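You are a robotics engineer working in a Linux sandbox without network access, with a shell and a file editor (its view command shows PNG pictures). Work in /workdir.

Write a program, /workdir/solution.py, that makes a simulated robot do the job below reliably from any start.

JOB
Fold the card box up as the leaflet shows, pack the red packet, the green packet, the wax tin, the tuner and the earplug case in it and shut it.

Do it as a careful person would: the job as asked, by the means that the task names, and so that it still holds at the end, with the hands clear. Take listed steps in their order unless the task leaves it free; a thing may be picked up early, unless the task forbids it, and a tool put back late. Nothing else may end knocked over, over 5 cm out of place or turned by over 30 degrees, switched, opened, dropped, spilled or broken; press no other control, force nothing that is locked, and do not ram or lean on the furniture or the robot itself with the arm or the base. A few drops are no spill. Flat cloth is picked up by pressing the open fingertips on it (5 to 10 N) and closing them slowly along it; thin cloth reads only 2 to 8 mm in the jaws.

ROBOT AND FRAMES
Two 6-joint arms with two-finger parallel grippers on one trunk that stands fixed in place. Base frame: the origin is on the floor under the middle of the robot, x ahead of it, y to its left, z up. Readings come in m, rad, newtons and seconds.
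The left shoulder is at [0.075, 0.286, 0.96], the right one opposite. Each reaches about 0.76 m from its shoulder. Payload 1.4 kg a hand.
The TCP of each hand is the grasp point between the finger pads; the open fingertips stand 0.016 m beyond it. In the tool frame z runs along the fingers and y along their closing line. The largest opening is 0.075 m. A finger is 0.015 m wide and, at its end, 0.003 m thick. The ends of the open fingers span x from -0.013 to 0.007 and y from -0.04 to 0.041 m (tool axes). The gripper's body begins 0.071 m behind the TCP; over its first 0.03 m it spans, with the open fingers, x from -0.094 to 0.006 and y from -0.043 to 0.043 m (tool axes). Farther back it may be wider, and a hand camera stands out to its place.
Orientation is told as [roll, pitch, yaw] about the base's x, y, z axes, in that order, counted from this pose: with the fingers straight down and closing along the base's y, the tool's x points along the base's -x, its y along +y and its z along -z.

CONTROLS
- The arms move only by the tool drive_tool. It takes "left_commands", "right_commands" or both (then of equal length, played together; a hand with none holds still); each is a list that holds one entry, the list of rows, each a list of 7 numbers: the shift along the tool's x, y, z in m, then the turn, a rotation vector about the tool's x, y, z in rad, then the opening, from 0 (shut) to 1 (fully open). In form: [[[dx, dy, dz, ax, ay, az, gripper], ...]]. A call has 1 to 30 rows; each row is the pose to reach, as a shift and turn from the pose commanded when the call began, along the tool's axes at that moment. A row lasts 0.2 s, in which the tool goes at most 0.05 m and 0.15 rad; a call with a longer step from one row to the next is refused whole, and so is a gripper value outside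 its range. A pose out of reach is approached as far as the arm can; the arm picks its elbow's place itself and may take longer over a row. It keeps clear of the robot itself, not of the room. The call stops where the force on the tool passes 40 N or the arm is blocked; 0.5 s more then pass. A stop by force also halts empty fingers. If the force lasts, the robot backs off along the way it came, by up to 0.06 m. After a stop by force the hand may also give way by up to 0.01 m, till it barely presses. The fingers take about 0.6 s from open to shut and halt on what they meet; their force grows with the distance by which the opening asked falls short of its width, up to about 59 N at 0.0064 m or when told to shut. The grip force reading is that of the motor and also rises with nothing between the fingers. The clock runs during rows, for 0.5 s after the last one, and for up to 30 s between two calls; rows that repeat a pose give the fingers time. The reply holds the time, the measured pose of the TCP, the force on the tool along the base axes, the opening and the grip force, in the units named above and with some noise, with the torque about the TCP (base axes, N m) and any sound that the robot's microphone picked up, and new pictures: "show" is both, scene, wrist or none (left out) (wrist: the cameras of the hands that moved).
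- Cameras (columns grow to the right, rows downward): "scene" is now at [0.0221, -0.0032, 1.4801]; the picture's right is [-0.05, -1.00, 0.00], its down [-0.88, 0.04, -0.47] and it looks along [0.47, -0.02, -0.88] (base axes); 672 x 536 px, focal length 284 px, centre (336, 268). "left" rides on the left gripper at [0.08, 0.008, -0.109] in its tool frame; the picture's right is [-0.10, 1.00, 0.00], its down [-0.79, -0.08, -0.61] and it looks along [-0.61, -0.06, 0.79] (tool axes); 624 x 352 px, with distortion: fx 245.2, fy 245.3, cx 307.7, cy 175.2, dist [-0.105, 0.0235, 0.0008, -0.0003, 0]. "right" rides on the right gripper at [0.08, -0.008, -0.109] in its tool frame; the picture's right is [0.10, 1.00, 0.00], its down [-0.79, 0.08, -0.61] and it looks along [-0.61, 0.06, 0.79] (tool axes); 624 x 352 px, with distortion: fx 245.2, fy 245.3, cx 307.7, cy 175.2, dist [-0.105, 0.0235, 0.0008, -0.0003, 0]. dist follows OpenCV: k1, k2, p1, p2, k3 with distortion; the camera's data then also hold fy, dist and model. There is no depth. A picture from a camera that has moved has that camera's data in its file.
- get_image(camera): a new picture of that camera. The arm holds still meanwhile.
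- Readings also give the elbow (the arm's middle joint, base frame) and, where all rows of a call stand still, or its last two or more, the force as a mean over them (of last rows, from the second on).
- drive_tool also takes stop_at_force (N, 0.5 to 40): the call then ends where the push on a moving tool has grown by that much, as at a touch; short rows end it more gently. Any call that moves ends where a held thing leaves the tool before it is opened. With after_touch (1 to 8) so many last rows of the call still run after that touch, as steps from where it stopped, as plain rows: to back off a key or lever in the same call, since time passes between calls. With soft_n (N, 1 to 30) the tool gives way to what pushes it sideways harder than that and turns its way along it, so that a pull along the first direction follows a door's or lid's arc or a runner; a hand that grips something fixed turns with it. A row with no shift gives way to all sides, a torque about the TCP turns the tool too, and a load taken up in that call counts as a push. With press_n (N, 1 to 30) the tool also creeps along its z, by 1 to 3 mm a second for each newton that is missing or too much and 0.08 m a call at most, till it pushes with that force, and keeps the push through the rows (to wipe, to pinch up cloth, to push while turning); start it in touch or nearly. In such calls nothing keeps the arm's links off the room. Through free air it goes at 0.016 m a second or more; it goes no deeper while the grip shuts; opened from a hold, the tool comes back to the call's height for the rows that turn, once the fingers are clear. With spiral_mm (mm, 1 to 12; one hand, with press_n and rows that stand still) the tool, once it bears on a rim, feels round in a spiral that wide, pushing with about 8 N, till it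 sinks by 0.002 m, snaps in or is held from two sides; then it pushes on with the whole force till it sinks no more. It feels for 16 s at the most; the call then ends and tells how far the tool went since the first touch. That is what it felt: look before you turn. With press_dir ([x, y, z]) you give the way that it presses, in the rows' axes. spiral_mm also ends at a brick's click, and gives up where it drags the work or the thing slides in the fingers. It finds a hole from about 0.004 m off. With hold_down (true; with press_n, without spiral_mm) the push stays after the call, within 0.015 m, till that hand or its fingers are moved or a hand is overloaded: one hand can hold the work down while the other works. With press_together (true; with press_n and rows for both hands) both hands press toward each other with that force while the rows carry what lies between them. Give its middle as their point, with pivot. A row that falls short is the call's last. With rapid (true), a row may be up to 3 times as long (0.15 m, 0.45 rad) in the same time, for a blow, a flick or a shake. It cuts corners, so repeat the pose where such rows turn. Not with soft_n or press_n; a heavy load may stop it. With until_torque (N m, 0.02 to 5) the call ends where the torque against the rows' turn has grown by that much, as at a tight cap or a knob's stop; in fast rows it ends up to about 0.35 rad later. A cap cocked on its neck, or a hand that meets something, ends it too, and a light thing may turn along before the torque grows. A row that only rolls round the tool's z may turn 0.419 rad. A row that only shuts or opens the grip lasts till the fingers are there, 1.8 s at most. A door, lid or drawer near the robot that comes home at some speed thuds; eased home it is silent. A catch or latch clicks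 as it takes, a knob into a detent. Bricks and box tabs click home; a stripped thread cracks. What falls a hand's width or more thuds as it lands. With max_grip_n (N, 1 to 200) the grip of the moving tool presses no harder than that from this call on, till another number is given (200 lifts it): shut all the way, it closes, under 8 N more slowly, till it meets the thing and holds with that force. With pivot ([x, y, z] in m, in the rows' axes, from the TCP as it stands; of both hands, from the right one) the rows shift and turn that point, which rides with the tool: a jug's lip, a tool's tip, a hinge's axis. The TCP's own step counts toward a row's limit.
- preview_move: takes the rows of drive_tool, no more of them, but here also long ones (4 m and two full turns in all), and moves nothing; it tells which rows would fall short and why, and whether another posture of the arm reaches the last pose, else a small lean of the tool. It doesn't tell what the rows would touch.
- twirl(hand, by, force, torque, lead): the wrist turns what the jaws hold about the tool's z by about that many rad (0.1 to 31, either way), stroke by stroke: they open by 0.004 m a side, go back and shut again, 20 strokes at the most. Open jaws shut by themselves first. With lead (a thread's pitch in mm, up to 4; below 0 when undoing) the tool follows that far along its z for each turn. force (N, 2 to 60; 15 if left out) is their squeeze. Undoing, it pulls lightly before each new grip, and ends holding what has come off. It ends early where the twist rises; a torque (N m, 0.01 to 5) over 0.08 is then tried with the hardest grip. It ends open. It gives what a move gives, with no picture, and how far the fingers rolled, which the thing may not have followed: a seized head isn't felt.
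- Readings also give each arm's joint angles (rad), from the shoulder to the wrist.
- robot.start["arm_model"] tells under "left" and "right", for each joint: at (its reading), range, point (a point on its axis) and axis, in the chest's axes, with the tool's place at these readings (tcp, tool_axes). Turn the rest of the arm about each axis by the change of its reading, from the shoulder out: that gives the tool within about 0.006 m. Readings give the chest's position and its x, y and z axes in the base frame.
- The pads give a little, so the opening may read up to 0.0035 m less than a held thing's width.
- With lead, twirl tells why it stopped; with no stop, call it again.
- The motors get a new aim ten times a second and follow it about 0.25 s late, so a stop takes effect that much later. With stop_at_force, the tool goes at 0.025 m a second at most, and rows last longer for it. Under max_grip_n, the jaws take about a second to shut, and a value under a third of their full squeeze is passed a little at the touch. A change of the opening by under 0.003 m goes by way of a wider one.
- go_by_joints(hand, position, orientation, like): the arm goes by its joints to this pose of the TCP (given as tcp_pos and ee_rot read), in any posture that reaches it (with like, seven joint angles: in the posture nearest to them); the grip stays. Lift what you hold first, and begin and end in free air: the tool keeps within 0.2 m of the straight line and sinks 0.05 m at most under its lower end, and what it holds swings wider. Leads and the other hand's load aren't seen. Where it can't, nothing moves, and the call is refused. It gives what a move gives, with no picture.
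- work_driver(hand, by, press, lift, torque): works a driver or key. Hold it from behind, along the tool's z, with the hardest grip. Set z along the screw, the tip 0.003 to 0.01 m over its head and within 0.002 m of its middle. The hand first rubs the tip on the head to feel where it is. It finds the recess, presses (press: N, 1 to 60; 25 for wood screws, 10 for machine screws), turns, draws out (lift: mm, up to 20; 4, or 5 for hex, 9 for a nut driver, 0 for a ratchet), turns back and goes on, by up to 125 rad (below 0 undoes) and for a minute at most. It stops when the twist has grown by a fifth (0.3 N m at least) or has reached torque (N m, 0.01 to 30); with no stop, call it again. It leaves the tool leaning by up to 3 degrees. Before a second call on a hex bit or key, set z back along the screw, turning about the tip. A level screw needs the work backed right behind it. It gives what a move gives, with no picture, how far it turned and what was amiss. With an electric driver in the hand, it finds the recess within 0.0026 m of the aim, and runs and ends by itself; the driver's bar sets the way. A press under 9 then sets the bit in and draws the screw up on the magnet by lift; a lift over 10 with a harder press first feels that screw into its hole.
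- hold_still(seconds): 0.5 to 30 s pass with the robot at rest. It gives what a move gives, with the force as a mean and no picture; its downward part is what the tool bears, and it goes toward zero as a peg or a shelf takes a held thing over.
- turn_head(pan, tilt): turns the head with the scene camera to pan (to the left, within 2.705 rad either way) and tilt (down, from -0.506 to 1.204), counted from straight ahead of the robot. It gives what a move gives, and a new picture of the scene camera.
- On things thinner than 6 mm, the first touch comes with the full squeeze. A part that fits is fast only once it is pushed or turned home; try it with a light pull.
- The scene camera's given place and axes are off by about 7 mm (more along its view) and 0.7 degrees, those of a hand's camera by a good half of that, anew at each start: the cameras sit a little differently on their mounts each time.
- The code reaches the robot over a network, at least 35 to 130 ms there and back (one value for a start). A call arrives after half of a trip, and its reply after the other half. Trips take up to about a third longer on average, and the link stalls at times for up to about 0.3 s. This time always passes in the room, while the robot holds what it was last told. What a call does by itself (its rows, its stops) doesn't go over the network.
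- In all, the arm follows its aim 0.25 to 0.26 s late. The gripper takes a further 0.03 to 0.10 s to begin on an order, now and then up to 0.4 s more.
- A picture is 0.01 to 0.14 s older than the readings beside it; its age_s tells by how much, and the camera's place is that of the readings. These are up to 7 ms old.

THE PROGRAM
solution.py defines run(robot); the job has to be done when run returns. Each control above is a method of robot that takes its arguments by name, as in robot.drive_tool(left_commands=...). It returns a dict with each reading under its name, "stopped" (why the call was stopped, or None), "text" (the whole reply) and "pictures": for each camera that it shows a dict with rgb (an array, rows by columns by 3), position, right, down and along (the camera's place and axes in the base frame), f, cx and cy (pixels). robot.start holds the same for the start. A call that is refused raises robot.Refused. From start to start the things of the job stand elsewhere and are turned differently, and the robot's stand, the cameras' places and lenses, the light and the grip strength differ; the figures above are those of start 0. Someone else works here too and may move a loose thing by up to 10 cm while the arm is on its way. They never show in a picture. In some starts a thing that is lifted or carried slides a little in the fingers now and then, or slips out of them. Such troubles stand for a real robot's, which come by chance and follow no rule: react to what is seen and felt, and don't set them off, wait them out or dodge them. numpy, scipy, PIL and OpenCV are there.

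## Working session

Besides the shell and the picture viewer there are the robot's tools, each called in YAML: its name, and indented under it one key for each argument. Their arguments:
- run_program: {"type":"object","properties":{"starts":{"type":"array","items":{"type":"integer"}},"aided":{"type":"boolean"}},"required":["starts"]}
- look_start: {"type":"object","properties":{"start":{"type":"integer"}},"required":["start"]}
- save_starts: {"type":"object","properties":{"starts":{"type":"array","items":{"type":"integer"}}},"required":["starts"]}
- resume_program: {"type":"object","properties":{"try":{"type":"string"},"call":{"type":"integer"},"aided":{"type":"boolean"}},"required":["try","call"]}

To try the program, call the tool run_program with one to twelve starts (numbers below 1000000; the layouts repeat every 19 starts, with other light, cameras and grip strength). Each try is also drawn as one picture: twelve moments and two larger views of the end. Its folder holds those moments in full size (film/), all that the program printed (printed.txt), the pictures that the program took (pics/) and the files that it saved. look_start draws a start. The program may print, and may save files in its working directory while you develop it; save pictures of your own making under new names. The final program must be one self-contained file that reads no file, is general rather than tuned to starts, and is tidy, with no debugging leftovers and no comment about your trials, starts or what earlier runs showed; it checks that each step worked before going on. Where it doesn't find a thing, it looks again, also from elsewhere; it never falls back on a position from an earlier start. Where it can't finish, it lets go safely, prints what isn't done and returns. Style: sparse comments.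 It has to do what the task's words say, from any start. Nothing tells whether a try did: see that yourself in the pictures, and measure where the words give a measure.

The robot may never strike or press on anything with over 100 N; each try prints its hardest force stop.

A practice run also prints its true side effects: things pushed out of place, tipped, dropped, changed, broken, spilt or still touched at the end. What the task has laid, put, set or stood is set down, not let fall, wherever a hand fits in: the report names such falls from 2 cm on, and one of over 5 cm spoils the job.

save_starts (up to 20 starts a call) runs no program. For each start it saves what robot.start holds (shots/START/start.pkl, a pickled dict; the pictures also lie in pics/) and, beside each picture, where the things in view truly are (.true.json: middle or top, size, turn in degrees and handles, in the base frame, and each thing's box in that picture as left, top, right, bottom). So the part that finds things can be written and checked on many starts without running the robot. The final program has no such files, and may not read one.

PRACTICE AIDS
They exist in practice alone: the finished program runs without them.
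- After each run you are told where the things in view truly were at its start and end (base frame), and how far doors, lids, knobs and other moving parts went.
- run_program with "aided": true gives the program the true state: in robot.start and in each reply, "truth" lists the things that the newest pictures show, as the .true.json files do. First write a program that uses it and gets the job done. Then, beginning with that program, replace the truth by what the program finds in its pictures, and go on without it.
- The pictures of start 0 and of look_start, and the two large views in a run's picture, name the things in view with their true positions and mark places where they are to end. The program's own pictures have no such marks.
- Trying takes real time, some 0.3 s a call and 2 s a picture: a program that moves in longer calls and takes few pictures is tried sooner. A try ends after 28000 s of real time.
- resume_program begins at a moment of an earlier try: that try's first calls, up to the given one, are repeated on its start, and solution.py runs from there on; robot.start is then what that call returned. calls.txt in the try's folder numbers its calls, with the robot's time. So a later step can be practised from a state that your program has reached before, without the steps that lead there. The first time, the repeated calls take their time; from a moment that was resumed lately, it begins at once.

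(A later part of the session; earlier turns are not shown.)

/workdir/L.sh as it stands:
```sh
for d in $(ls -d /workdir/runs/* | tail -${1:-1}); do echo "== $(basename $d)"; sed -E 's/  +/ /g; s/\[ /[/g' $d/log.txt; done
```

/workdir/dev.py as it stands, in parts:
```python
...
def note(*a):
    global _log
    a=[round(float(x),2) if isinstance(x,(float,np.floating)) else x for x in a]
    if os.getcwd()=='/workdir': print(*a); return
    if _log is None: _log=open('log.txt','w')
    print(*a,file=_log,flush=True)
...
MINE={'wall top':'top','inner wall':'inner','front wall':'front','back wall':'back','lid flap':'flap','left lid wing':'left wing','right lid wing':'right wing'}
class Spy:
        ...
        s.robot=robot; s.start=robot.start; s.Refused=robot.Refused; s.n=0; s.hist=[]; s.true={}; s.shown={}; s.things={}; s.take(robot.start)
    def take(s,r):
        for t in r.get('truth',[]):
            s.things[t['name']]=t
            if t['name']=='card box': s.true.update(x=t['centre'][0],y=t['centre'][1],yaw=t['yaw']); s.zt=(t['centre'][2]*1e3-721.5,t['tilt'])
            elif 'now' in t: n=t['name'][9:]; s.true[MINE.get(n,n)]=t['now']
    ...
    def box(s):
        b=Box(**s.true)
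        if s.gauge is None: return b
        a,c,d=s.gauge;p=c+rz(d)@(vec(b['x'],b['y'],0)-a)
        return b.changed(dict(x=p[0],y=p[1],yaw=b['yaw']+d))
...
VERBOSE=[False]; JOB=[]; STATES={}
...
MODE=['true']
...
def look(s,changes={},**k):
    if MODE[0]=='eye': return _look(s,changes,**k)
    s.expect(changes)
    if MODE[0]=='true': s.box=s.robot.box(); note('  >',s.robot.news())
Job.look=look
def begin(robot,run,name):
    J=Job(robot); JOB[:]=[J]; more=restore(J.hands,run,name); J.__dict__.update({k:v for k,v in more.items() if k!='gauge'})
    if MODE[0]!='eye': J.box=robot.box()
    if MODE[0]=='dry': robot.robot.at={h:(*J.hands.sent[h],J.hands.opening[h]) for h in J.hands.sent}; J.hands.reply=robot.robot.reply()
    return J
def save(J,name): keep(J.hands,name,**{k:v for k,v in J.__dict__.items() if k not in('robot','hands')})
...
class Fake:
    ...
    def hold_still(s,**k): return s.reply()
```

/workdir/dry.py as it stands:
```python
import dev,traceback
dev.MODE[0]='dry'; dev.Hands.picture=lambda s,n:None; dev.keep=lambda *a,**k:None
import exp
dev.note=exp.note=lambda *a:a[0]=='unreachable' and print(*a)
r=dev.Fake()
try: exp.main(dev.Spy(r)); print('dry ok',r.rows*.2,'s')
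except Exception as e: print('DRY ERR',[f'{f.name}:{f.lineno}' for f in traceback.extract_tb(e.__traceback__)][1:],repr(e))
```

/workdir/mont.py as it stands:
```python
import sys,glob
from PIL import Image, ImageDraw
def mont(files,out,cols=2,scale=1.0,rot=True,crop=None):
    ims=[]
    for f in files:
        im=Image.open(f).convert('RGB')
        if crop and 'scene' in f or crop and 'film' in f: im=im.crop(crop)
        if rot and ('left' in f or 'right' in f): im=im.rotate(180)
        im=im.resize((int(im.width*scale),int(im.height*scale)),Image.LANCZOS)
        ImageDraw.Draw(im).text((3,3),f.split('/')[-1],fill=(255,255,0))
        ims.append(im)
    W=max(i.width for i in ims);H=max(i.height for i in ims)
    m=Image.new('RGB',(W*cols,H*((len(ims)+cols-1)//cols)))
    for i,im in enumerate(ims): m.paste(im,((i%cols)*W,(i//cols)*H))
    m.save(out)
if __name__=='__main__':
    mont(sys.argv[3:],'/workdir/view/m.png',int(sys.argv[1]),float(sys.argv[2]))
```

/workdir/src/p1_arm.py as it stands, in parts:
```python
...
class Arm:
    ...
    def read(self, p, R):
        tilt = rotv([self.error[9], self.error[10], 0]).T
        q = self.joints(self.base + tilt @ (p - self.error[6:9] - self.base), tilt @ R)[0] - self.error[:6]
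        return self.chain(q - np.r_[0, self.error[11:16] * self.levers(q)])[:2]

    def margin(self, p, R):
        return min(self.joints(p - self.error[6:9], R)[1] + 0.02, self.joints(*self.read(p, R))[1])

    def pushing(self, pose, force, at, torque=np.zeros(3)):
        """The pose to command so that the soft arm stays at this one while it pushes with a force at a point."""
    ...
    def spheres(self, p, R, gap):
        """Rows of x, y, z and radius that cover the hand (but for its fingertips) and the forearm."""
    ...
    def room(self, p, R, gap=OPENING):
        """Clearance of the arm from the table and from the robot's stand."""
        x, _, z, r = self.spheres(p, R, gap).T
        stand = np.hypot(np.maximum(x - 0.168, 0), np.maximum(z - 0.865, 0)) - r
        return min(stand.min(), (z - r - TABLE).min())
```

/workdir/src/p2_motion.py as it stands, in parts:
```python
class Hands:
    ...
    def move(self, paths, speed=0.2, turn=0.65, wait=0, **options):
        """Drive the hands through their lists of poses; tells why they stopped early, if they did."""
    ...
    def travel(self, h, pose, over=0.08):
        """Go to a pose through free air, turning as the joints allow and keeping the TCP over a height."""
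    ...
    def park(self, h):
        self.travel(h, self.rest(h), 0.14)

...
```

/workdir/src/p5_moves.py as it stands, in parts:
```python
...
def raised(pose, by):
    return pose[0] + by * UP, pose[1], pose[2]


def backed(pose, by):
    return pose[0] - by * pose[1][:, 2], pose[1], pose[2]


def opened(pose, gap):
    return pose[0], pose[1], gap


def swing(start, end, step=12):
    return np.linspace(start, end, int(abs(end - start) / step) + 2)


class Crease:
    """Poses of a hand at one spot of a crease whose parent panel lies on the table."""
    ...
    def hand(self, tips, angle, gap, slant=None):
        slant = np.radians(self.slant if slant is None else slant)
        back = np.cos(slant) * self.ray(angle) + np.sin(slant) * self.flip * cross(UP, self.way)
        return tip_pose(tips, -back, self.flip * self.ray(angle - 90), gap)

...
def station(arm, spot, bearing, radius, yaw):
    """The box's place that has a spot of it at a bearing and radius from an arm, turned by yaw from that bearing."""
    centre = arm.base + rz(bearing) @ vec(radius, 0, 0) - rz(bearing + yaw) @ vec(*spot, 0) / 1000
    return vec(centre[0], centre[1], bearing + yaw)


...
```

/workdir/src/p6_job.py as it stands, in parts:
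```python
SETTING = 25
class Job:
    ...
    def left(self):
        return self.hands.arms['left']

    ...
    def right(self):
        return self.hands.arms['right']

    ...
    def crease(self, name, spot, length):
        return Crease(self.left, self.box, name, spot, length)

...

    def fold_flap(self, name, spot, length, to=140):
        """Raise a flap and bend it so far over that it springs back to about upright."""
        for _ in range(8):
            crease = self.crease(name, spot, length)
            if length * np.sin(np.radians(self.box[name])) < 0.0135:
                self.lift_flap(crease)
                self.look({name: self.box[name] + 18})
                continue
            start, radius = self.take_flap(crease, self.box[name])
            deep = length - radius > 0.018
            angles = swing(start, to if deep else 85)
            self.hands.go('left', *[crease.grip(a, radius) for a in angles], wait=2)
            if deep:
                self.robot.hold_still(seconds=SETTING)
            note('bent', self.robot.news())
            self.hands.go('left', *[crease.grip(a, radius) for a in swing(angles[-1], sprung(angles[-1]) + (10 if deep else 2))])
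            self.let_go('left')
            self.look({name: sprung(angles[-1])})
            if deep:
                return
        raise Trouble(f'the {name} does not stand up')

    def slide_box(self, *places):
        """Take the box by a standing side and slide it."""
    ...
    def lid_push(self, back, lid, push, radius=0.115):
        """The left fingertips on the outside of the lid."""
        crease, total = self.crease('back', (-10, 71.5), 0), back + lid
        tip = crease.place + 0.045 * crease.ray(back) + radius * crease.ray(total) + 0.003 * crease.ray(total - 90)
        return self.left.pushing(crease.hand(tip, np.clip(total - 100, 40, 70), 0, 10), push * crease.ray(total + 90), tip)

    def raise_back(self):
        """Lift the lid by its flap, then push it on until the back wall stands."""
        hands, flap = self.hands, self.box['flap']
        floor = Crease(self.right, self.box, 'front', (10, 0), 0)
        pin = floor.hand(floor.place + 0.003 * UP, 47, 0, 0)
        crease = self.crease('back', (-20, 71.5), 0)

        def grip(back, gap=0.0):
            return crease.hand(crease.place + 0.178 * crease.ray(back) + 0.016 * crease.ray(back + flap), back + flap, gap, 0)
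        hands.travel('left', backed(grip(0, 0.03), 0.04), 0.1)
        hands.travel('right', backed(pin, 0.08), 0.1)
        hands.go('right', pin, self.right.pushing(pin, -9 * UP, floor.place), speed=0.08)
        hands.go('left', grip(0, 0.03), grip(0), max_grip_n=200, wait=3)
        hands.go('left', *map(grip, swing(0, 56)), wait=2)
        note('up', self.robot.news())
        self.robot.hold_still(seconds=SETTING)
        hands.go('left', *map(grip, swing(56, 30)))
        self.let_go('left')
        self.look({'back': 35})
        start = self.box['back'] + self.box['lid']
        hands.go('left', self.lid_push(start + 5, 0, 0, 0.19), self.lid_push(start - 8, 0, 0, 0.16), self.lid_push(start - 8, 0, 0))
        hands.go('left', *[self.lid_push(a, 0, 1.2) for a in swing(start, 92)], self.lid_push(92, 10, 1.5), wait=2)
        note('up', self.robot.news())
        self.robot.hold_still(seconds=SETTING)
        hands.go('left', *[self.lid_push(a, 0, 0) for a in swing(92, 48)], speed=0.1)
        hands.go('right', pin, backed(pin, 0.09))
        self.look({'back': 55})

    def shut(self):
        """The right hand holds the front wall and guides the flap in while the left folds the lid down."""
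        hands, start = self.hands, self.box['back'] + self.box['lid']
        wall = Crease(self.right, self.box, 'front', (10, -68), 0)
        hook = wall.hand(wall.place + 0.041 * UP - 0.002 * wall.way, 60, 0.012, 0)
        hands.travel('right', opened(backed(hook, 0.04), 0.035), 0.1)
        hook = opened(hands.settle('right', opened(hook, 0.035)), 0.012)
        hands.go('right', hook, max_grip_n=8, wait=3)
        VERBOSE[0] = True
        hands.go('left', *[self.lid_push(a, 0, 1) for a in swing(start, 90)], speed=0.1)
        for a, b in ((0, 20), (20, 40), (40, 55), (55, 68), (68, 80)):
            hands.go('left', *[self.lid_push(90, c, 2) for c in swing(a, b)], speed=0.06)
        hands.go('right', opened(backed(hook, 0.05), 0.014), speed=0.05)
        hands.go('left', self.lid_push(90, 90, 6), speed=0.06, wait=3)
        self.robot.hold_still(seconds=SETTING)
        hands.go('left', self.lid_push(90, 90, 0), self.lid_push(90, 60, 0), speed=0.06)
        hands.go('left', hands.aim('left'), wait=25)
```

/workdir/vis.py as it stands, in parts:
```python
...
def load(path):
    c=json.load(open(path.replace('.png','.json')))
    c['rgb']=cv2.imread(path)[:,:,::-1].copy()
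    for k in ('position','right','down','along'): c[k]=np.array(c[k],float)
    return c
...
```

```bash
cd /workdir && sh L.sh
```

```text
== 071_start6
 > x=425 y=107 yaw=13 rs=92 rbe=92 front=89 rfe=90 top=82 ls=89 inner=97 lbe=101 lfe=90 lw=90 flap=69 rw=88
took 0 23.5 2.0 y=109
8 l(-21.4,243.7,21.9) e(9,-7,14) F(-2,3,8) g2.0/51 x=442 y=98 yaw=15 rbe=96 lid=8 the left forearm leant on something, up to 7 N
bent 
10 l(-20.8,251.1,8.3) e(3,-6,-7) F(1,-0,0) g2.0/51 x=430 y=101 rbe=93 lid=0 the left forearm leant on something, up to 7 N
 > 
 > x=347 y=137 yaw=-6
KEEP R2 15
up x=345 y=135 yaw=-3 rs=89 back=45 lid=13 z=2
 > x=347 back=21 lid=3
up back=91 lid=11
 > x=342 y=124 back=46 lid=0 z=-0
KEEP open 28
32 r(10.4,-67.6,42.5) e(0,0,0) F(-1,-1,0) g12.4/2 top=86 inner=94 stopped in row 4 (right hand): the held thing left the tool; the commanded pose is now the
34 l(-11.4,71.5,160.8) e(0,3,-2) F(2,2,1) g0.0/39 y=127 lid=5 z=2 tilt=2
35 l(-10.3,31.6,157.0) e(1,3,1) F(0,3,2) g0.0/40 lid=17
36 l(-11.2,-2.9,137.3) e(1,2,2) F(-2,1,3) g0.0/40 back=91 lid=38 z=4
37 l(-11.8,-22.4,114.9) e(1,2,3) F(-1,1,2) g0.0/40 lid=54
38 l(-12.1,-17.3,101.9) e(4,9,13) F(-1,11,13) g0.0/40 x=344 y=118 lid=67 z=-0 tilt=0
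39 l(-11.9,-18.1,97.4) e(4,14,32) F(-4,16,27) g0.0/39 
40 r(4.7,-95.5,67.8) e(-0,-15,-17) F(1,-3,-4) g13.2/0 x=339 y=113 yaw=2 lid=74
41 l(-12.0,-33.0,50.0) e(8,-8,12) F(-1,2,9) g0.0/39 y=118 lid=89
43 l(-9.3,-18.8,104.9) e(-1,-0,-2) F(2,-1,-1) g0.0/39 back=86 lid=84
44 l(-9.3,-18.6,104.7) e(-1,-0,-2) F(1,-1,0) g0.0/39 
KEEP shut 44
```

```bash
cd /workdir; python3 - <<'EOF'
from dev import *
A=Arm('left')
for r in (.27,.3,.33):
  for dy in (-10,0,10):
    b=Box(*station(A,(-25,249.5),12,r,dy));C=Crease(A,b,'flap',(-25,249.5),.0375)
    o=[]
    for sl in (0,10,20,30):
        p,R,_=C.hand(C.place+.014*C.ray(152),152,0,sl); S=A.spheres(p,R,0)
        p2,R2,_=C.hand(C.place+.05*C.ray(36),36,0,sl)
        o.append(f"sl{sl}: m{A.margin(p,R):.2f}/{A.margin(p2,R2):.2f} mot{(S[19,2]-S[19,3]-TABLE)*1e3:.0f} cam{(S[17,2]-S[17,3]-TABLE)*1e3:.0f} room{A.room(p,R,0)*1e3:.0f}/{A.room(p2,R2,0.026)*1e3:.0f}")
    print(r,dy,' | '.join(o))
EOF
```

```text
0.27 -10 sl0: m0.57/0.26 mot15 cam55 room14/37 | sl10: m0.49/0.44 mot29 cam47 room14/17 | sl20: m0.43/0.63 mot44 cam37 room6/-1 | sl30: m0.38/0.53 mot62 cam26 room-9/-16
0.27 0 sl0: m0.40/0.42 mot9 cam55 room9/14 | sl10: m0.56/0.64 mot18 cam47 room14/-5 | sl20: m0.47/0.59 mot28 cam37 room13/-20 | sl30: m0.39/0.50 mot41 cam26 room6/-24
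0.27 10 sl0: m0.22/0.61 mot4 cam55 room4/-8 | sl10: m0.41/0.63 mot11 cam47 room11/-23 | sl20: m0.53/0.55 mot18 cam37 room13/-24 | sl30: m0.43/0.50 mot24 cam26 room10/-24
0.3 -10 sl0: m0.55/0.18 mot18 cam55 room14/37 | sl10: m0.47/0.39 mot34 cam47 room14/36 | sl20: m0.42/0.61 mot52 cam37 room13/28 | sl30: m0.39/0.51 mot73 cam26 room10/14
0.3 0 sl0: m0.34/0.37 mot10 cam55 room10/37 | sl10: m0.53/0.62 mot22 cam47 room14/24 | sl20: m0.45/0.57 mot34 cam37 room13/9 | sl30: m0.38/0.49 mot50 cam26 room10/-1
0.3 10 sl0: m0.13/0.58 mot5 cam55 room5/22 | sl10: m0.36/0.61 mot13 cam47 room13/6 | sl20: m0.50/0.55 mot21 cam37 room13/-5 | sl30: m0.41/0.51 mot30 cam26 room10/-12
0.33 -10 sl0: m0.53/0.08 mot21 cam55 room14/37 | sl10: m0.46/0.33 mot39 cam47 room14/36 | sl20: m0.42/0.60 mot60 cam37 room13/35 | sl30: m0.41/0.50 mot81 cam26 room10/33
0.33 0 sl0: m0.27/0.30 mot12 cam55 room12/37 | sl10: m0.51/0.59 mot25 cam47 room14/36 | sl20: m0.43/0.56 mot40 cam37 room13/35 | sl30: m0.38/0.49 mot59 cam26 room10/28
0.33 10 sl0: m0.02/0.55 mot6 cam55 room6/37 | sl10: m0.29/0.60 mot15 cam47 room14/36 | sl20: m0.48/0.55 mot25 cam37 room13/24 | sl30: m0.39/0.52 mot36 cam26 room10/18
```

```bash
cd /workdir && python3 - <<'EOF'
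s=open('src/p6_job.py').read()
s=s.replace("def fold_flap(self, name, spot, length, to=140):","def fold_flap(self, name, spot, length, to=140, slant=None):")
s=s.replace("""            crease = self.crease(name, spot, length)
            if length""","""            crease = self.crease(name, spot, length)
            crease.slant = crease.slant if slant is None else slant
            if length""")
s=s.replace("        hands.go('left', self.lid_push(90, 90, 6)","        hands.park('right')\n        hands.go('left', self.lid_push(90, 90, 6)")
open('src/p6_job.py','w').write(s)
EOF
cat > exp.py <<'EOF'
from dev import *
def main(robot):
    J=begin(robot,'069_start6','R2');H=J.hands
    J.slide_box(station(J.left,(0,249.5),15,.31,-10))
    J.fold_flap('flap',(0,249.5),.0375,153,28); H.park('left'); J.look()
    J.slide_box((.33,.16,-5)); save(J,'R2')
    J.raise_back(); save(J,'open')
    J.shut(); save(J,'shut')
EOF
python3 dry.py
```

```text
ROOM left 0.002 [332.  366.9 792.4] ['fold_flap:72', 'let_go:53']
NEAR 0.018 8 2 ['shut:207']
dry ok 70.60000000000001 s
```

resume_program:
  try: "069_start6"
  call: 320
  aided: true

```text
start 6: the program ran to its end; ended at 1140 s after 48 calls; force stops 2, the hardest at 40 N; side effects: none; picture: runs/072_start6/film.png
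truly, at the start (base frame, m): card box middle [0.347, 0.179, 0.721], turned -74.0 degrees; red packet middle [0.553, -0.138, 0.734], turned -120.0 degrees; card box inside top [0.349, 0.179, 0.723], turned -74.0 degrees; green packet middle [0.509, -0.216, 0.734], turned -120.0 degrees; wax tin middle [0.494, -0.102, 0.734], turned -120.0 degrees; tuner middle [0.449, -0.18, 0.734], turned -120.0 degrees; earplug case middle [0.412, -0.108, 0.734], turned -120.0 degrees; card box right side middle [0.379, 0.069, 0.721], turned to 0.0 degrees (shut 90.0, open 0.0); card box back wall middle [0.438, 0.205, 0.721], turned to -0.0 degrees (shut 90.0, open 0.0); card box right back ear middle [0.469, 0.095, 0.721], turned to 0.0 degrees (shut 90.0, open 0.0); card box front wall middle [0.257, 0.152, 0.721], turned to -0.0 degrees (shut 90.0, open 0.0); card box right front ear middle [0.286, 0.042, 0.721], turned to -0.0 degrees (shut 90.0, open 0.0); card box wall top middle [0.232, 0.145, 0.721], turned to -0.0 degrees (shut 90.0, open 0.0); card box left side middle [0.316, 0.288, 0.721], turned to 0.0 degrees (shut 90.0, open 0.0); card box inner wall middle [0.207, 0.138, 0.721], turned to 0.0 degrees (shut 90.0, open 0.0); card box lid middle [0.523, 0.229, 0.721], turned to 0.0 degrees (shut 90.0, open 0.0)
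truly, at the end (base frame, m): card box middle [0.341, 0.113, 0.722], turned -3.0 degrees; red packet middle [0.553, -0.138, 0.734], turned -120.0 degrees; card box inside top [0.341, 0.115, 0.723], turned -3.0 degrees; green packet middle [0.509, -0.216, 0.734], turned -120.0 degrees; wax tin middle [0.494, -0.102, 0.734], turned -120.0 degrees; tuner middle [0.449, -0.18, 0.734], turned -120.0 degrees; earplug case middle [0.412, -0.108, 0.734], turned -120.0 degrees; card box wall top middle [0.337, 0.045, 0.767], turned to 82.3 degrees (shut 90.0, open 0.0); card box inner wall middle [0.338, 0.049, 0.745], turned to 96.7 degrees (shut 90.0, open 0.0); card box front wall middle [0.337, 0.042, 0.744], turned to 89.4 degrees (shut 90.0, open 0.0); card box left back ear middle [0.277, 0.18, 0.744], turned to 100.6 degrees (shut 90.0, open 0.0); card box left side middle [0.249, 0.118, 0.744], turned to 88.8 degrees (shut 90.0, open 0.0); card box right back ear middle [0.41, 0.177, 0.743], turned to 92.1 degrees (shut 90.0, open 0.0); card box right side middle [0.432, 0.109, 0.744], turned to 91.2 degrees (shut 90.0, open 0.0); card box right front ear middle [0.4, 0.042, 0.743], turned to 89.6 degrees (shut 90.0, open 0.0); card box back wall middle [0.346, 0.208, 0.722], turned to -0.1 degrees (shut 90.0, open 0.0)
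truly, parts that move: card box right side turns from 90 (shut) to 0 (open) degrees: 0 at the start, 0 to 91.7 on the way, 91.2 at the end; card box back wall turns from 90 (shut) to 0 (open) degrees: -0 at the start, -0.2 to -0 on the way, -0.1 at the end; card box right back ear turns from 90 (shut) to 0 (open) degrees: 0 at the start, 0 to 92.3 on the way, 92.1 at the end; card box front wall turns from 90 (shut) to 0 (open) degrees: -0 at the start, -0 to 89.4 on the way, 89.4 at the end; card box right front ear turns from 90 (shut) to 0 (open) degrees: -0 at the start, -0 to 89.6 on the way, 89.6 at the end; card box wall top turns from 90 (shut) to 0 (open) degrees: -0 at the start, -0 to 82.3 on the way, 82.3 at the end; card box left side turns from 90 (shut) to 0 (open) degrees: 0 at the start, 0 to 88.8 on the way, 88.8 at the end; card box inner wall turns from 90 (shut) to 0 (open) degrees: 0 at the start, 0 to 97.3 on the way, 96.7 at the end
```

```bash
cd /workdir && sh L.sh
```

```text
== 072_start6
 > x=386 y=115 yaw=6 rs=92 rbe=92 front=89 rfe=90 top=82 ls=89 inner=97 lbe=101 lfe=90 lw=90 flap=69 rw=88
took 28 23.5 2.2 x=388 y=117
bent x=402 y=109 yaw=8 lid=5
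 > x=398 lid=-0
 > 
 > x=346 y=140 yaw=-4
KEEP R2 16
up 
 > 
25 l(-5.7,286.8,8.7) e(0,0,0) F(-0,0,2) g0.0/0 stopped in row 13 (left hand): the force on the tool passed its limit at 40 N (the reading
26 l(1.2,265.4,5.7) e(0,0,0) F(-2,-6,-0) g0.0/0 stopped in row 3 (left hand): the force on the tool passed its limit at 40 N (the readings
up 
 > y=124
KEEP open 29
37 l(-6.2,87.4,162.6) e(4,17,-0) F(1,1,2) g0.0/0 
38 l(-6.4,45.6,158.6) e(5,15,2) F(1,2,-2) g0.0/0 
39 l(-4.7,11.7,139.7) e(7,14,5) F(1,1,1) g0.0/0 
40 l(-6.6,-8.3,115.1) e(6,14,3) F(-0,2,-0) g0.0/0 
41 l(-6.6,-20.8,91.7) e(6,13,3) F(-5,0,0) g0.0/0 
42 l(-6.9,-26.7,68.4) e(6,14,3) F(-3,2,2) g0.0/0 
43 r(13.0,-79.2,82.8) e(-1,0,-3) F(-0,0,-1) g13.2/0 x=341 y=113
44 r(3.9,-597.8,191.8) e(0,2,-2) F(1,1,-1) g74.8/0 
45 l(-10.0,-9.0,40.8) e(7,12,4) F(-1,-0,0) g0.0/0 
47 l(1.7,-1.9,107.2) e(7,13,1) F(3,-1,-2) g0.0/0 
48 l(1.1,-1.6,107.4) e(7,14,1) F(1,-1,-0) g0.0/0 
KEEP shut 48
```

```bash
cd /workdir; python3 - <<'EOF'
import pickle
h=pickle.load(open('runs/072_start6/hist.pkl','rb'))
for k,t,r in h:
    if k in (11,12,16,20,21): print(k,round(r['left_finger_gap']*1e3,1),[(x['name'][9:],x.get('now')) for x in r['truth'] if 'now' in x])
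    if k in (25,26,27): print(k,r['left_tcp_pos'],[l for l in r['text'].split('\n') if l.startswith('stopped')])
EOF
python3 mont.py 2 0.9 $(ls runs/072_start6/film/*.png | sed -n '5p;12p')
```

```text
11 25.4 [('lid', -0.0), ('left lid wing', 90.3), ('right lid wing', 87.6), ('back wall', -0.0), ('left back ear', 100.8), ('right back ear', 92.2), ('left side', 88.7), ('right side', 91.6), ('inner wall', 97.3)]
12 74.6 [('left lid wing', 90.3), ('lid', -0.0), ('right lid wing', 87.6), ('back wall', -0.0), ('left back ear', 100.8), ('right back ear', 92.2), ('left side', 88.7), ('right side', 91.6)]
16 25.1 [('left side', 88.7), ('left back ear', 100.8), ('wall top', 81.7), ('inner wall', 97.3), ('front wall', 89.4), ('back wall', -0.0), ('right front ear', 89.6), ('right back ear', 92.2), ('left lid wing', 90.3)]
20 0.0 [('inner wall', 96.8), ('front wall', 89.4), ('wall top', 82.2), ('right front ear', 89.6), ('right side', 91.6), ('lid', -0.0), ('right back ear', 92.2), ('left lid wing', 90.3), ('back wall', 0.0)]
21 0.0 [('inner wall', 96.8), ('front wall', 89.4), ('wall top', 82.2), ('right side', 91.5), ('right front ear', 89.6), ('right back ear', 92.2), ('back wall', -0.0), ('left side', 88.8), ('left back ear', 100.7)]
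25 [0.343, 0.4509, 0.7327] ['stopped in row 13 (left hand): the force on the tool passed its limit at 40 N (the readings are from after the stop); the commanded pose is now the measured one']
26 [0.3504, 0.4284, 0.7309] ['stopped in row 3 (left hand): the force on the tool passed its limit at 40 N (the readings are from after the stop); the commanded pose is now the measured one']
27 [0.3494, 0.4418, 0.7312] []
```

View /workdir/view/m.png

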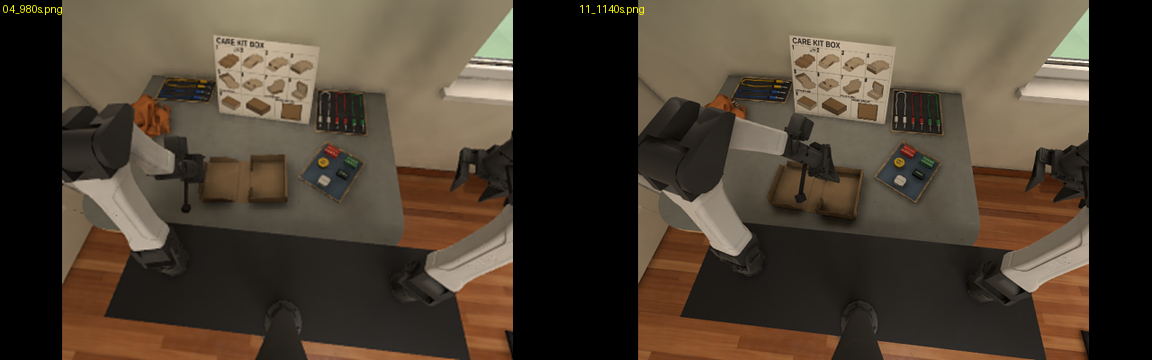

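```bash
cd /workdir && python3 - <<'EOF'
s=open('dev.py').read()
s=s.replace("""    def take(s,r):
""","""    def take(s,r):
        s.fresh={MINE.get(t['name'][9:],t['name'][9:]) for t in r.get('truth',[])}|{'x','y','yaw'}
""")
s=s.replace("if MODE[0]=='true': s.box=s.robot.box();","if MODE[0]=='true': s.robot.true.update({k:v for k,v in changes.items() if k not in s.robot.fresh}); s.box=s.robot.box();")
open('dev.py','w').write(s)
EOF
cat > exp.py <<'EOF'
from dev import *
def main(robot):
    J=begin(robot,'072_start6','R2');H=J.hands
    J.look({'flap':88})
    J.raise_back(); save(J,'open')
    J.shut(); save(J,'shut')
EOF
python3 dry.py
```

```text
NEAR 0.018 8 2 ['shut:207']
dry ok 44.2 s
```

resume_program:
  try: "072_start6"
  call: 336
  aided: true

```text
start 6: the program ran to its end; ended at 1135 s after 29 calls; force stops 0; side effects: kit box lid is still touched; picture: runs/073_start6/film.png
truly, at the start (base frame, m): card box middle [0.347, 0.179, 0.721], turned -74.0 degrees; red packet middle [0.553, -0.138, 0.734], turned -120.0 degrees; card box inside top [0.349, 0.179, 0.723], turned -74.0 degrees; green packet middle [0.509, -0.216, 0.734], turned -120.0 degrees; wax tin middle [0.494, -0.102, 0.734], turned -120.0 degrees; tuner middle [0.449, -0.18, 0.734], turned -120.0 degrees; earplug case middle [0.412, -0.108, 0.734], turned -120.0 degrees; card box right side middle [0.379, 0.069, 0.721], turned to 0.0 degrees (shut 90.0, open 0.0); card box back wall middle [0.438, 0.205, 0.721], turned to -0.0 degrees (shut 90.0, open 0.0); card box right back ear middle [0.469, 0.095, 0.721], turned to 0.0 degrees (shut 90.0, open 0.0); card box front wall middle [0.257, 0.152, 0.721], turned to -0.0 degrees (shut 90.0,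 open 0.0); card box right front ear middle [0.286, 0.042, 0.721], turned to -0.0 degrees (shut 90.0, open 0.0); card box wall top middle [0.232, 0.145, 0.721], turned to -0.0 degrees (shut 90.0, open 0.0); card box left side middle [0.316, 0.288, 0.721], turned to 0.0 degrees (shut 90.0, open 0.0); card box inner wall middle [0.207, 0.138, 0.721], turned to 0.0 degrees (shut 90.0, open 0.0); card box lid middle [0.523, 0.229, 0.721], turned to 0.0 degrees (shut 90.0, open 0.0)
truly, at the end (base frame, m): card box middle [0.346, 0.089, 0.721], turned -5.0 degrees; red packet middle [0.553, -0.138, 0.734], turned -120.0 degrees; card box inside top [0.346, 0.091, 0.723], turned -5.0 degrees; green packet middle [0.509, -0.216, 0.734], turned -120.0 degrees; wax tin middle [0.494, -0.102, 0.734], turned -120.0 degrees; tuner middle [0.449, -0.18, 0.734], turned -120.0 degrees; earplug case middle [0.412, -0.108, 0.734], turned -120.0 degrees; card box lid middle [0.348, 0.116, 0.807], turned to 62.0 degrees (shut 90.0, open 0.0); card box lid flap middle [0.343, 0.052, 0.835], turned to 86.1 degrees (shut 90.0, open 0.0); card box left lid wing middle [0.261, 0.112, 0.796], turned to 89.8 degrees (shut 90.0, open 0.0); card box back wall middle [0.353, 0.164, 0.744], turned to 79.6 degrees (shut 90.0, open 0.0); card box wall top middle [0.34, 0.021, 0.766], turned to 93.2 degrees (shut 90.0, open 0.0); card box left back ear middle [0.286, 0.163, 0.744], turned to 89.2 degrees (shut 90.0, open 0.0); card box left side middle [0.255, 0.097, 0.744], turned to 89.5 degrees (shut 90.0, open 0.0); card box inner wall middle [0.34, 0.025, 0.744], turned to 85.9 degrees (shut 90.0, open 0.0); card box front wall middle [0.339, 0.017, 0.744], turned to 89.4 degrees (shut 90.0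, open 0.0)
truly, parts that move: card box right side turns from 90 (shut) to 0 (open) degrees: 0 at the start, 0 to 91.7 on the way, 89.7 at the end; card box back wall turns from 90 (shut) to 0 (open) degrees: -0 at the start, -0.2 to 90.7 on the way, 79.6 at the end; card box right back ear turns from 90 (shut) to 0 (open) degrees: 0 at the start, 0 to 92.3 on the way, 92.2 at the end; card box front wall turns from 90 (shut) to 0 (open) degrees: -0 at the start, -0 to 89.4 on the way, 89.4 at the end; card box right front ear turns from 90 (shut) to 0 (open) degrees: -0 at the start, -0 to 89.6 on the way, 89.6 at the end; card box wall top turns from 90 (shut) to 0 (open) degrees: -0 at the start, -0 to 93.2 on the way, 93.2 at the end; card box left side turns from 90 (shut) to 0 (open) degrees: 0 at the start, 0 to 89.5 on the way, 89.5 at the end; card box inner wall turns from 90 (shut) to 0 (open) degrees: 0 at the start, 0 to 97.3 on the way, 85.9 at the end
```

```bash
cd /workdir && sh L.sh
```

```text
== 073_start6
 > x=346 y=140 yaw=-4 rs=92 rbe=92 front=89 rfe=90 top=82 ls=89 inner=97 lbe=101 lfe=90 lw=90 flap=88 rw=88
up x=344 y=137 yaw=-2 rs=90 back=46 lid=13
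 > x=346 back=19 lid=-0
up back=91 lid=12
 > x=343 y=127 back=55 lid=0
KEEP open 13
16 r(11.1,-68.6,42.2) e(0,0,0) F(0,1,0) g12.4/2 y=129 top=89 inner=90 stopped in row 4 (right hand): the held thing left the tool; the commanded pose is now the
18 l(-8.6,71.5,161.4) e(2,3,-2) F(2,3,-1) g0.1/39 lid=5 z=2 tilt=2
19 l(-8.3,30.3,157.8) e(2,2,1) F(-3,2,2) g0.1/39 lid=17 z=4 tilt=4
20 l(-8.9,-3.1,138.3) e(2,1,3) F(-1,3,3) g0.1/39 back=91 lid=37
21 l(-9.2,-23.3,115.0) e(3,1,3) F(4,2,2) g0.1/39 lid=54
22 l(-9.3,-30.6,95.1) e(3,3,6) F(-3,6,5) g0.1/39 lid=65 z=2 tilt=2
23 l(-8.9,-32.5,77.4) e(6,-1,12) F(0,2,5) g0.1/40 y=119 top=93 inner=86 lid=74 z=-0 tilt=0
24 r(2.1,-64.8,71.0) e(-1,-4,-14) F(1,2,-4) g14.8/7 x=355 y=95 yaw=-9 back=87 lid=89 z=24 tilt=13
25 r(26.0,-575.6,189.2) e(1,3,-5) F(-0,-0,-2) g74.7/0 x=349 y=92 yaw=-6 back=86 lid=78 lbe=89 z=-0 tilt=0
26 l(-13.9,-14.8,71.5) e(15,-13,34) F(-4,6,22) g0.1/39 
28 l(-13.4,10.6,106.2) e(2,-0,-0) F(2,-0,-1) g0.1/39 x=346 y=89 back=80 lid=62
29 l(-13.4,10.8,106.2) e(2,0,-0) F(0,-0,-0) g0.1/39 
KEEP shut 29
```

```bash
cd /workdir; python3 - <<'EOF'
s=open('src/p6_job.py').read()
i=s.index("    def shut(self):")
s=s[:i]+'''    def shut(self):
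        """The left hand folds the lid down and backs the box while the right pushes the flap in."""
        hands, start, rest = self.hands, self.box['back'] + self.box['lid'], self.box['flap']
        hinge = self.crease('back', (-10, 71.5), 0)
        wall = Crease(self.right, self.box, 'front', (-10, -71.5), 0)

        def on_lid(back, lid, radius, push, backing=0):
            total, angle = back + lid, np.interp(lid, (45, 65, 90), (40, 57, 79))
            tip = hinge.place + 0.045 * hinge.ray(back) + radius * hinge.ray(total) + CARD / 2 * hinge.ray(total - 90)
            gap = np.interp(total, (85, 125), (0, 0.07))
            return self.left.pushing(hinge.hand(tip + gap / 2 * hinge.ray(angle - 90), angle, gap, 10),
                                     push * hinge.ray(total + 90) - backing * hinge.way, tip)

        def on_flap(lid, flap, push):
            total = 90 + lid + flap
            tip = hinge.place + 0.045 * UP + 0.133 * hinge.ray(90 + lid) + 0.023 * hinge.ray(total) + 0.003 * hinge.ray(total - 90)
            return self.right.pushing(wall.hand(tip, 42, 0, 0), push * hinge.ray(total + 90), tip)
        stop = wall.hand(wall.place + 0.034 * UP + 0.004 * wall.way, 42, 0, 0)
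        hands.travel('right', backed(stop, 0.03), 0.1)
        hands.go('right', stop)
        VERBOSE[0] = True
        hands.go('left', *[on_lid(a, 0, 0.115, 1) for a in swing(start, 90)], speed=0.1)
        hands.move({'left': [on_lid(90, a, 0.115, 2) for a in swing(0, 55)] + [on_lid(90, 63, 0.062, 3)],
                    'right': [self.right.pushing(stop, -1.5 * wall.way, stop[0])]}, speed=0.08)
        hands.go('right', backed(stop, 0.05), on_flap(63, rest - 35, 0))
        hands.go('right', on_flap(63, rest - 5, 0))
        for a in (85, 100, 118):
            push = (a - rest) / 9
            hands.move({'left': [on_lid(90, 63, 0.062, 3, 0.7 * push)], 'right': [on_flap(63, a, push)]}, speed=0.06)
        for a in (70, 79):
            hands.move({'left': [on_lid(90, a, 0.062, 6, 0.7 * push)], 'right': [on_flap(a, 118, push)]}, speed=0.04)
        hands.move({'left': [on_lid(90, 80, 0.062, 5)], 'right': [on_flap(79, 100, 0), backed(on_flap(77, 90, 0), 0.06)]}, speed=0.08)
        hands.go('left', on_lid(90, 90, 0.062, 10), speed=0.05, wait=3)
        self.robot.hold_still(seconds=SETTING)
        hands.go('left', on_lid(90, 90, 0.062, 0), backed(opened(on_lid(90, 90, 0.062, 0), OPENING), 0.08), speed=0.06)
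        for _ in range(4):
            self.robot.hold_still(seconds=30)
            note([(k, self.robot.true[k]) for k in ('back', 'lid', 'flap')])
'''
s=s.replace("hands.go('right', backed(stop, 0.05), on_flap(63, rest - 35, 0))","hands.go('right', backed(stop, 0.04), raised(backed(stop, 0.04), 0.05), on_flap(63, rest - 35, 0))")
s=s.replace("swing(0, 56))","swing(0, 64))").replace("swing(56, 30)","swing(64, 34)")
open('src/p6_job.py','w').write(s)
EOF
cat > exp.py <<'EOF'
from dev import *
def main(robot):
    J=begin(robot,'070_start6','open');H=J.hands
    J.shut(); save(J,'shut')
EOF
python3 dry.py
```

```text
dry ok 19.8 s
```

```bash
cd /workdir && ls && wc -l src/*.py dev.py dry.py exp.py && cat exp.py && cat L.sh M.sh && cat dev.py
```

```text
L.sh
M.sh
__pycache__
cal.pkl
cal8a.pkl
cal8b.pkl
col.py
dev.py
dry.py
exp.py
exp_cal.py
fit.py
kin.py
lib.py
mont.py
old
pics
probe.pkl
probe2.pkl
runs
shots
solution.py
src
start0
t10.py
t11.py
t12.py
t2.py
t3.py
t7.py
t8.py
t9.py
view
vis.py
  164 src/p1_arm.py
  129 src/p2_motion.py
  104 src/p3_box.py
  188 src/p4_vision.py
   85 src/p5_moves.py
  233 src/p6_job.py
  100 dev.py
    7 dry.py
    4 exp.py
 1014 total
from dev import *
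def main(robot):
    J=begin(robot,'070_start6','open');H=J.hands
    J.shut(); save(J,'shut')
for d in $(ls -d /workdir/runs/* | tail -${1:-1}); do echo "== $(basename $d)"; sed -E 's/  +/ /g; s/\[ /[/g' $d/log.txt; done
d=$(ls -d /workdir/runs/* | tail -1)
python3 /workdir/mont.py ${2:-3} ${3:-0.8} $(ls $d/pics/*.png | grep -v /000_ | tail -n ${1:-6})
"""dev harness: loads src/*.py into one namespace, with logging"""
import glob, pickle, os, time
import numpy as np
np.set_printoptions(suppress=True,precision=1,linewidth=250)
_log=None
def note(*a):
    global _log
    a=[round(float(x),2) if isinstance(x,(float,np.floating)) else x for x in a]
    if os.getcwd()=='/workdir': print(*a); return
    if _log is None: _log=open('log.txt','w')
    print(*a,file=_log,flush=True)
for f in sorted(glob.glob('/workdir/src/p*.py')): exec(compile(open(f).read(),f,'exec'))
SHORT={'left wing':'lw','right wing':'rw','right front ear':'rfe','left front ear':'lfe','right back ear':'rbe','left back ear':'lbe','wall top':'top','inner wall':'inn','front wall':'fw','back wall':'bw','right side':'rs','left side':'ls','lid':'lid','lid flap':'flap','left lid wing':'lw','right lid wing':'rw'}
MINE={'wall top':'top','inner wall':'inner','front wall':'front','back wall':'back','lid flap':'flap','left lid wing':'left wing','right lid wing':'right wing'}
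class Spy:
    """wraps the robot: counts calls, keeps replies and the truth"""
    def __init__(s,robot):
        s.robot=robot; s.start=robot.start; s.Refused=robot.Refused; s.n=0; s.hist=[]; s.true={}; s.shown={}; s.things={}; s.take(robot.start)
    def take(s,r):
        s.fresh={MINE.get(t['name'][9:],t['name'][9:]) for t in r.get('truth',[])}|{'x','y','yaw'}
        for t in r.get('truth',[]):
            s.things[t['name']]=t
            if t['name']=='card box': s.true.update(x=t['centre'][0],y=t['centre'][1],yaw=t['yaw']); s.zt=(t['centre'][2]*1e3-721.5,t['tilt'])
            elif 'now' in t: n=t['name'][9:]; s.true[MINE.get(n,n)]=t['now']
    def news(s):
        o=[]
        d=dict(s.true)
        if 'x' in d: d.update(x=d['x']*1e3,y=d['y']*1e3,z=s.zt[0],tilt=s.zt[1])
        for k,v in d.items():
            if abs(v-s.shown.get(k,0))>1.1: s.shown[k]=v; o.append(f"{SHORT.get(k,k)}={v:.0f}")
        return ' '.join(o)
    gauge=None; zt=(0,0)
    def setgauge(s,box): s.gauge=(vec(s.true['x'],s.true['y'],0),vec(box['x'],box['y'],0),box['yaw']-s.true['yaw'])
    def box(s):
        b=Box(**s.true)
        if s.gauge is None: return b
        a,c,d=s.gauge;p=c+rz(d)@(vec(b['x'],b['y'],0)-a)
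        return b.changed(dict(x=p[0],y=p[1],yaw=b['yaw']+d))
    def __getattr__(s,k):
        def f(**kw):
            r=getattr(s.robot,k)(**kw); s.n+=1; s.take(r); s.hist.append((s.n,dict(s.true),r)); return r
        return f
VERBOSE=[False]; JOB=[]; STATES={}
_drive=Hands.drive
def drive(s,rows,options):
    try: return _drive(s,rows,options)
    finally:
        r=s.reply
        if JOB: STATES[s.robot.n]=pickle.dumps(({k:v for k,v in s.__dict__.items() if k not in('robot','reply','arms')},{**{k:v for k,v in JOB[0].__dict__.items() if k not in('robot','hands')},'gauge':s.robot.gauge},s.robot.true)); STATES['arms']=s.arms
        extra=[l[:90] for l in r['text'].split('\n') if l and not l.startswith(('left_','right_','t:','chest','head','left joints','right joints','stops so'))]
        if VERBOSE[0] or extra:
            b=s.robot.box() if 'x' in s.robot.true else Box(0,0,0); Y=rz(b['yaw']); o=[]
            f=lambda v,k: ','.join(f'{x:.{k}f}' for x in v)
            for h in rows:
                p,R=s.pose(h); o.append(f"{h[0]}({f((p+R[:,2]*FINGERTIP-b.at(0,0,0))@Y*1e3,1)}) e({f((p-s.aim(h)[0])@Y*1e3,0)}) F({f(r[h+'_wrist_force']@Y,0)}) g{s.gap(h)*1e3:.1f}/{s.squeeze(h):.0f}")
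            note(s.robot.n,*o,s.robot.news(),*extra)
Hands.drive=drive
def keep(hands,name,**more):
    d={k:v for k,v in hands.__dict__.items() if k not in('robot','reply')}
    more['gauge']=hands.robot.gauge; pickle.dump((d,more,hands.robot.true),open(name+'.pkl','wb')); note('KEEP',name,hands.robot.n)
def restore(hands,run,name):
    folder=glob.glob(f'/workdir/runs/{run}*')[0]
    if isinstance(name,int): S=pickle.load(open(folder+'/states.pkl','rb')); d,more,true=pickle.loads(S[name]); d['arms']=S['arms']
    else: d,more,true=pickle.load(open(folder+f'/{name}.pkl','rb'))
    hands.__dict__.update(d); hands.robot.true={**true,**hands.robot.true}
    hands.robot.gauge=more.get('gauge')
    if hands.robot.gauge is None and 'x' in hands.robot.true: hands.robot.setgauge(more['box'])
    return more
MODE=['true']
_look=getattr(Job,'look',None)
def look(s,changes={},**k):
    if MODE[0]=='eye': return _look(s,changes,**k)
    s.expect(changes)
    if MODE[0]=='true': s.robot.true.update({k:v for k,v in changes.items() if k not in s.robot.fresh}); s.box=s.robot.box(); note('  >',s.robot.news())
Job.look=look
def begin(robot,run,name):
    J=Job(robot); JOB[:]=[J]; more=restore(J.hands,run,name); J.__dict__.update({k:v for k,v in more.items() if k!='gauge'})
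    if MODE[0]!='eye': J.box=robot.box()
    if MODE[0]=='dry': robot.robot.at={h:(*J.hands.sent[h],J.hands.opening[h]) for h in J.hands.sent}; J.hands.reply=robot.robot.reply()
    return J
def save(J,name): keep(J.hands,name,**{k:v for k,v in J.__dict__.items() if k not in('robot','hands')})
def where():
    import traceback
    return [f'{f.name}:{f.lineno}' for f in traceback.extract_stack() if 'p6' in f.filename or 'p7' in f.filename or 'p8' in f.filename]
class Fake:
    class Refused(Exception): pass
    def __init__(s): s.at={h:(vec(.3,y,.9),DOWN,.075) for h,y in(('left',.4),('right',-.4))}; s.start=s.reply(); s.rows=0; s.arms={h:Arm(h) for h in s.at}
    def reply(s):
        r={'text':'','stopped':None}
        for h,(p,R,g) in s.at.items(): r.update({h+'_tcp_pos':p,h+'_ee_rot':Rotation.from_matrix(R@DOWN).as_euler('xyz'),h+'_finger_gap':g if abs(g-.02)>1e-6 else .05,h+'_gripper_force':0,h+'_wrist_force':np.zeros(3)})
        return r
    def drive_tool(s,**k):
        for h,(p,R,g) in list(s.at.items()):
            m=1
            for r in k.get(h+'_commands',[[]])[0]: s.at[h]=(p+R@r[:3],R@rotv(r[3:6]),r[6]*.075); s.rows+=1; m=min(m,s.arms[h].room(*s.at[h]) if s.at[h][0][2]>.72 else 1)
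            if m<.004: print('ROOM',h,round(m,3),s.at[h][0]*1e3,where())
        a,b=(s.arms[h].spheres(*s.at[h]) for h in s.at); d=(np.linalg.norm(a[:,None,:3]-b[None,:,:3],axis=2)-a[:,None,3]-b[None,:,3]);w=np.unravel_index(d.argmin(),d.shape);d=d.min()
        if d<.03: print('NEAR',round(d,3),*w,where())
        return s.reply()
    def hold_still(s,**k): return s.reply()
```

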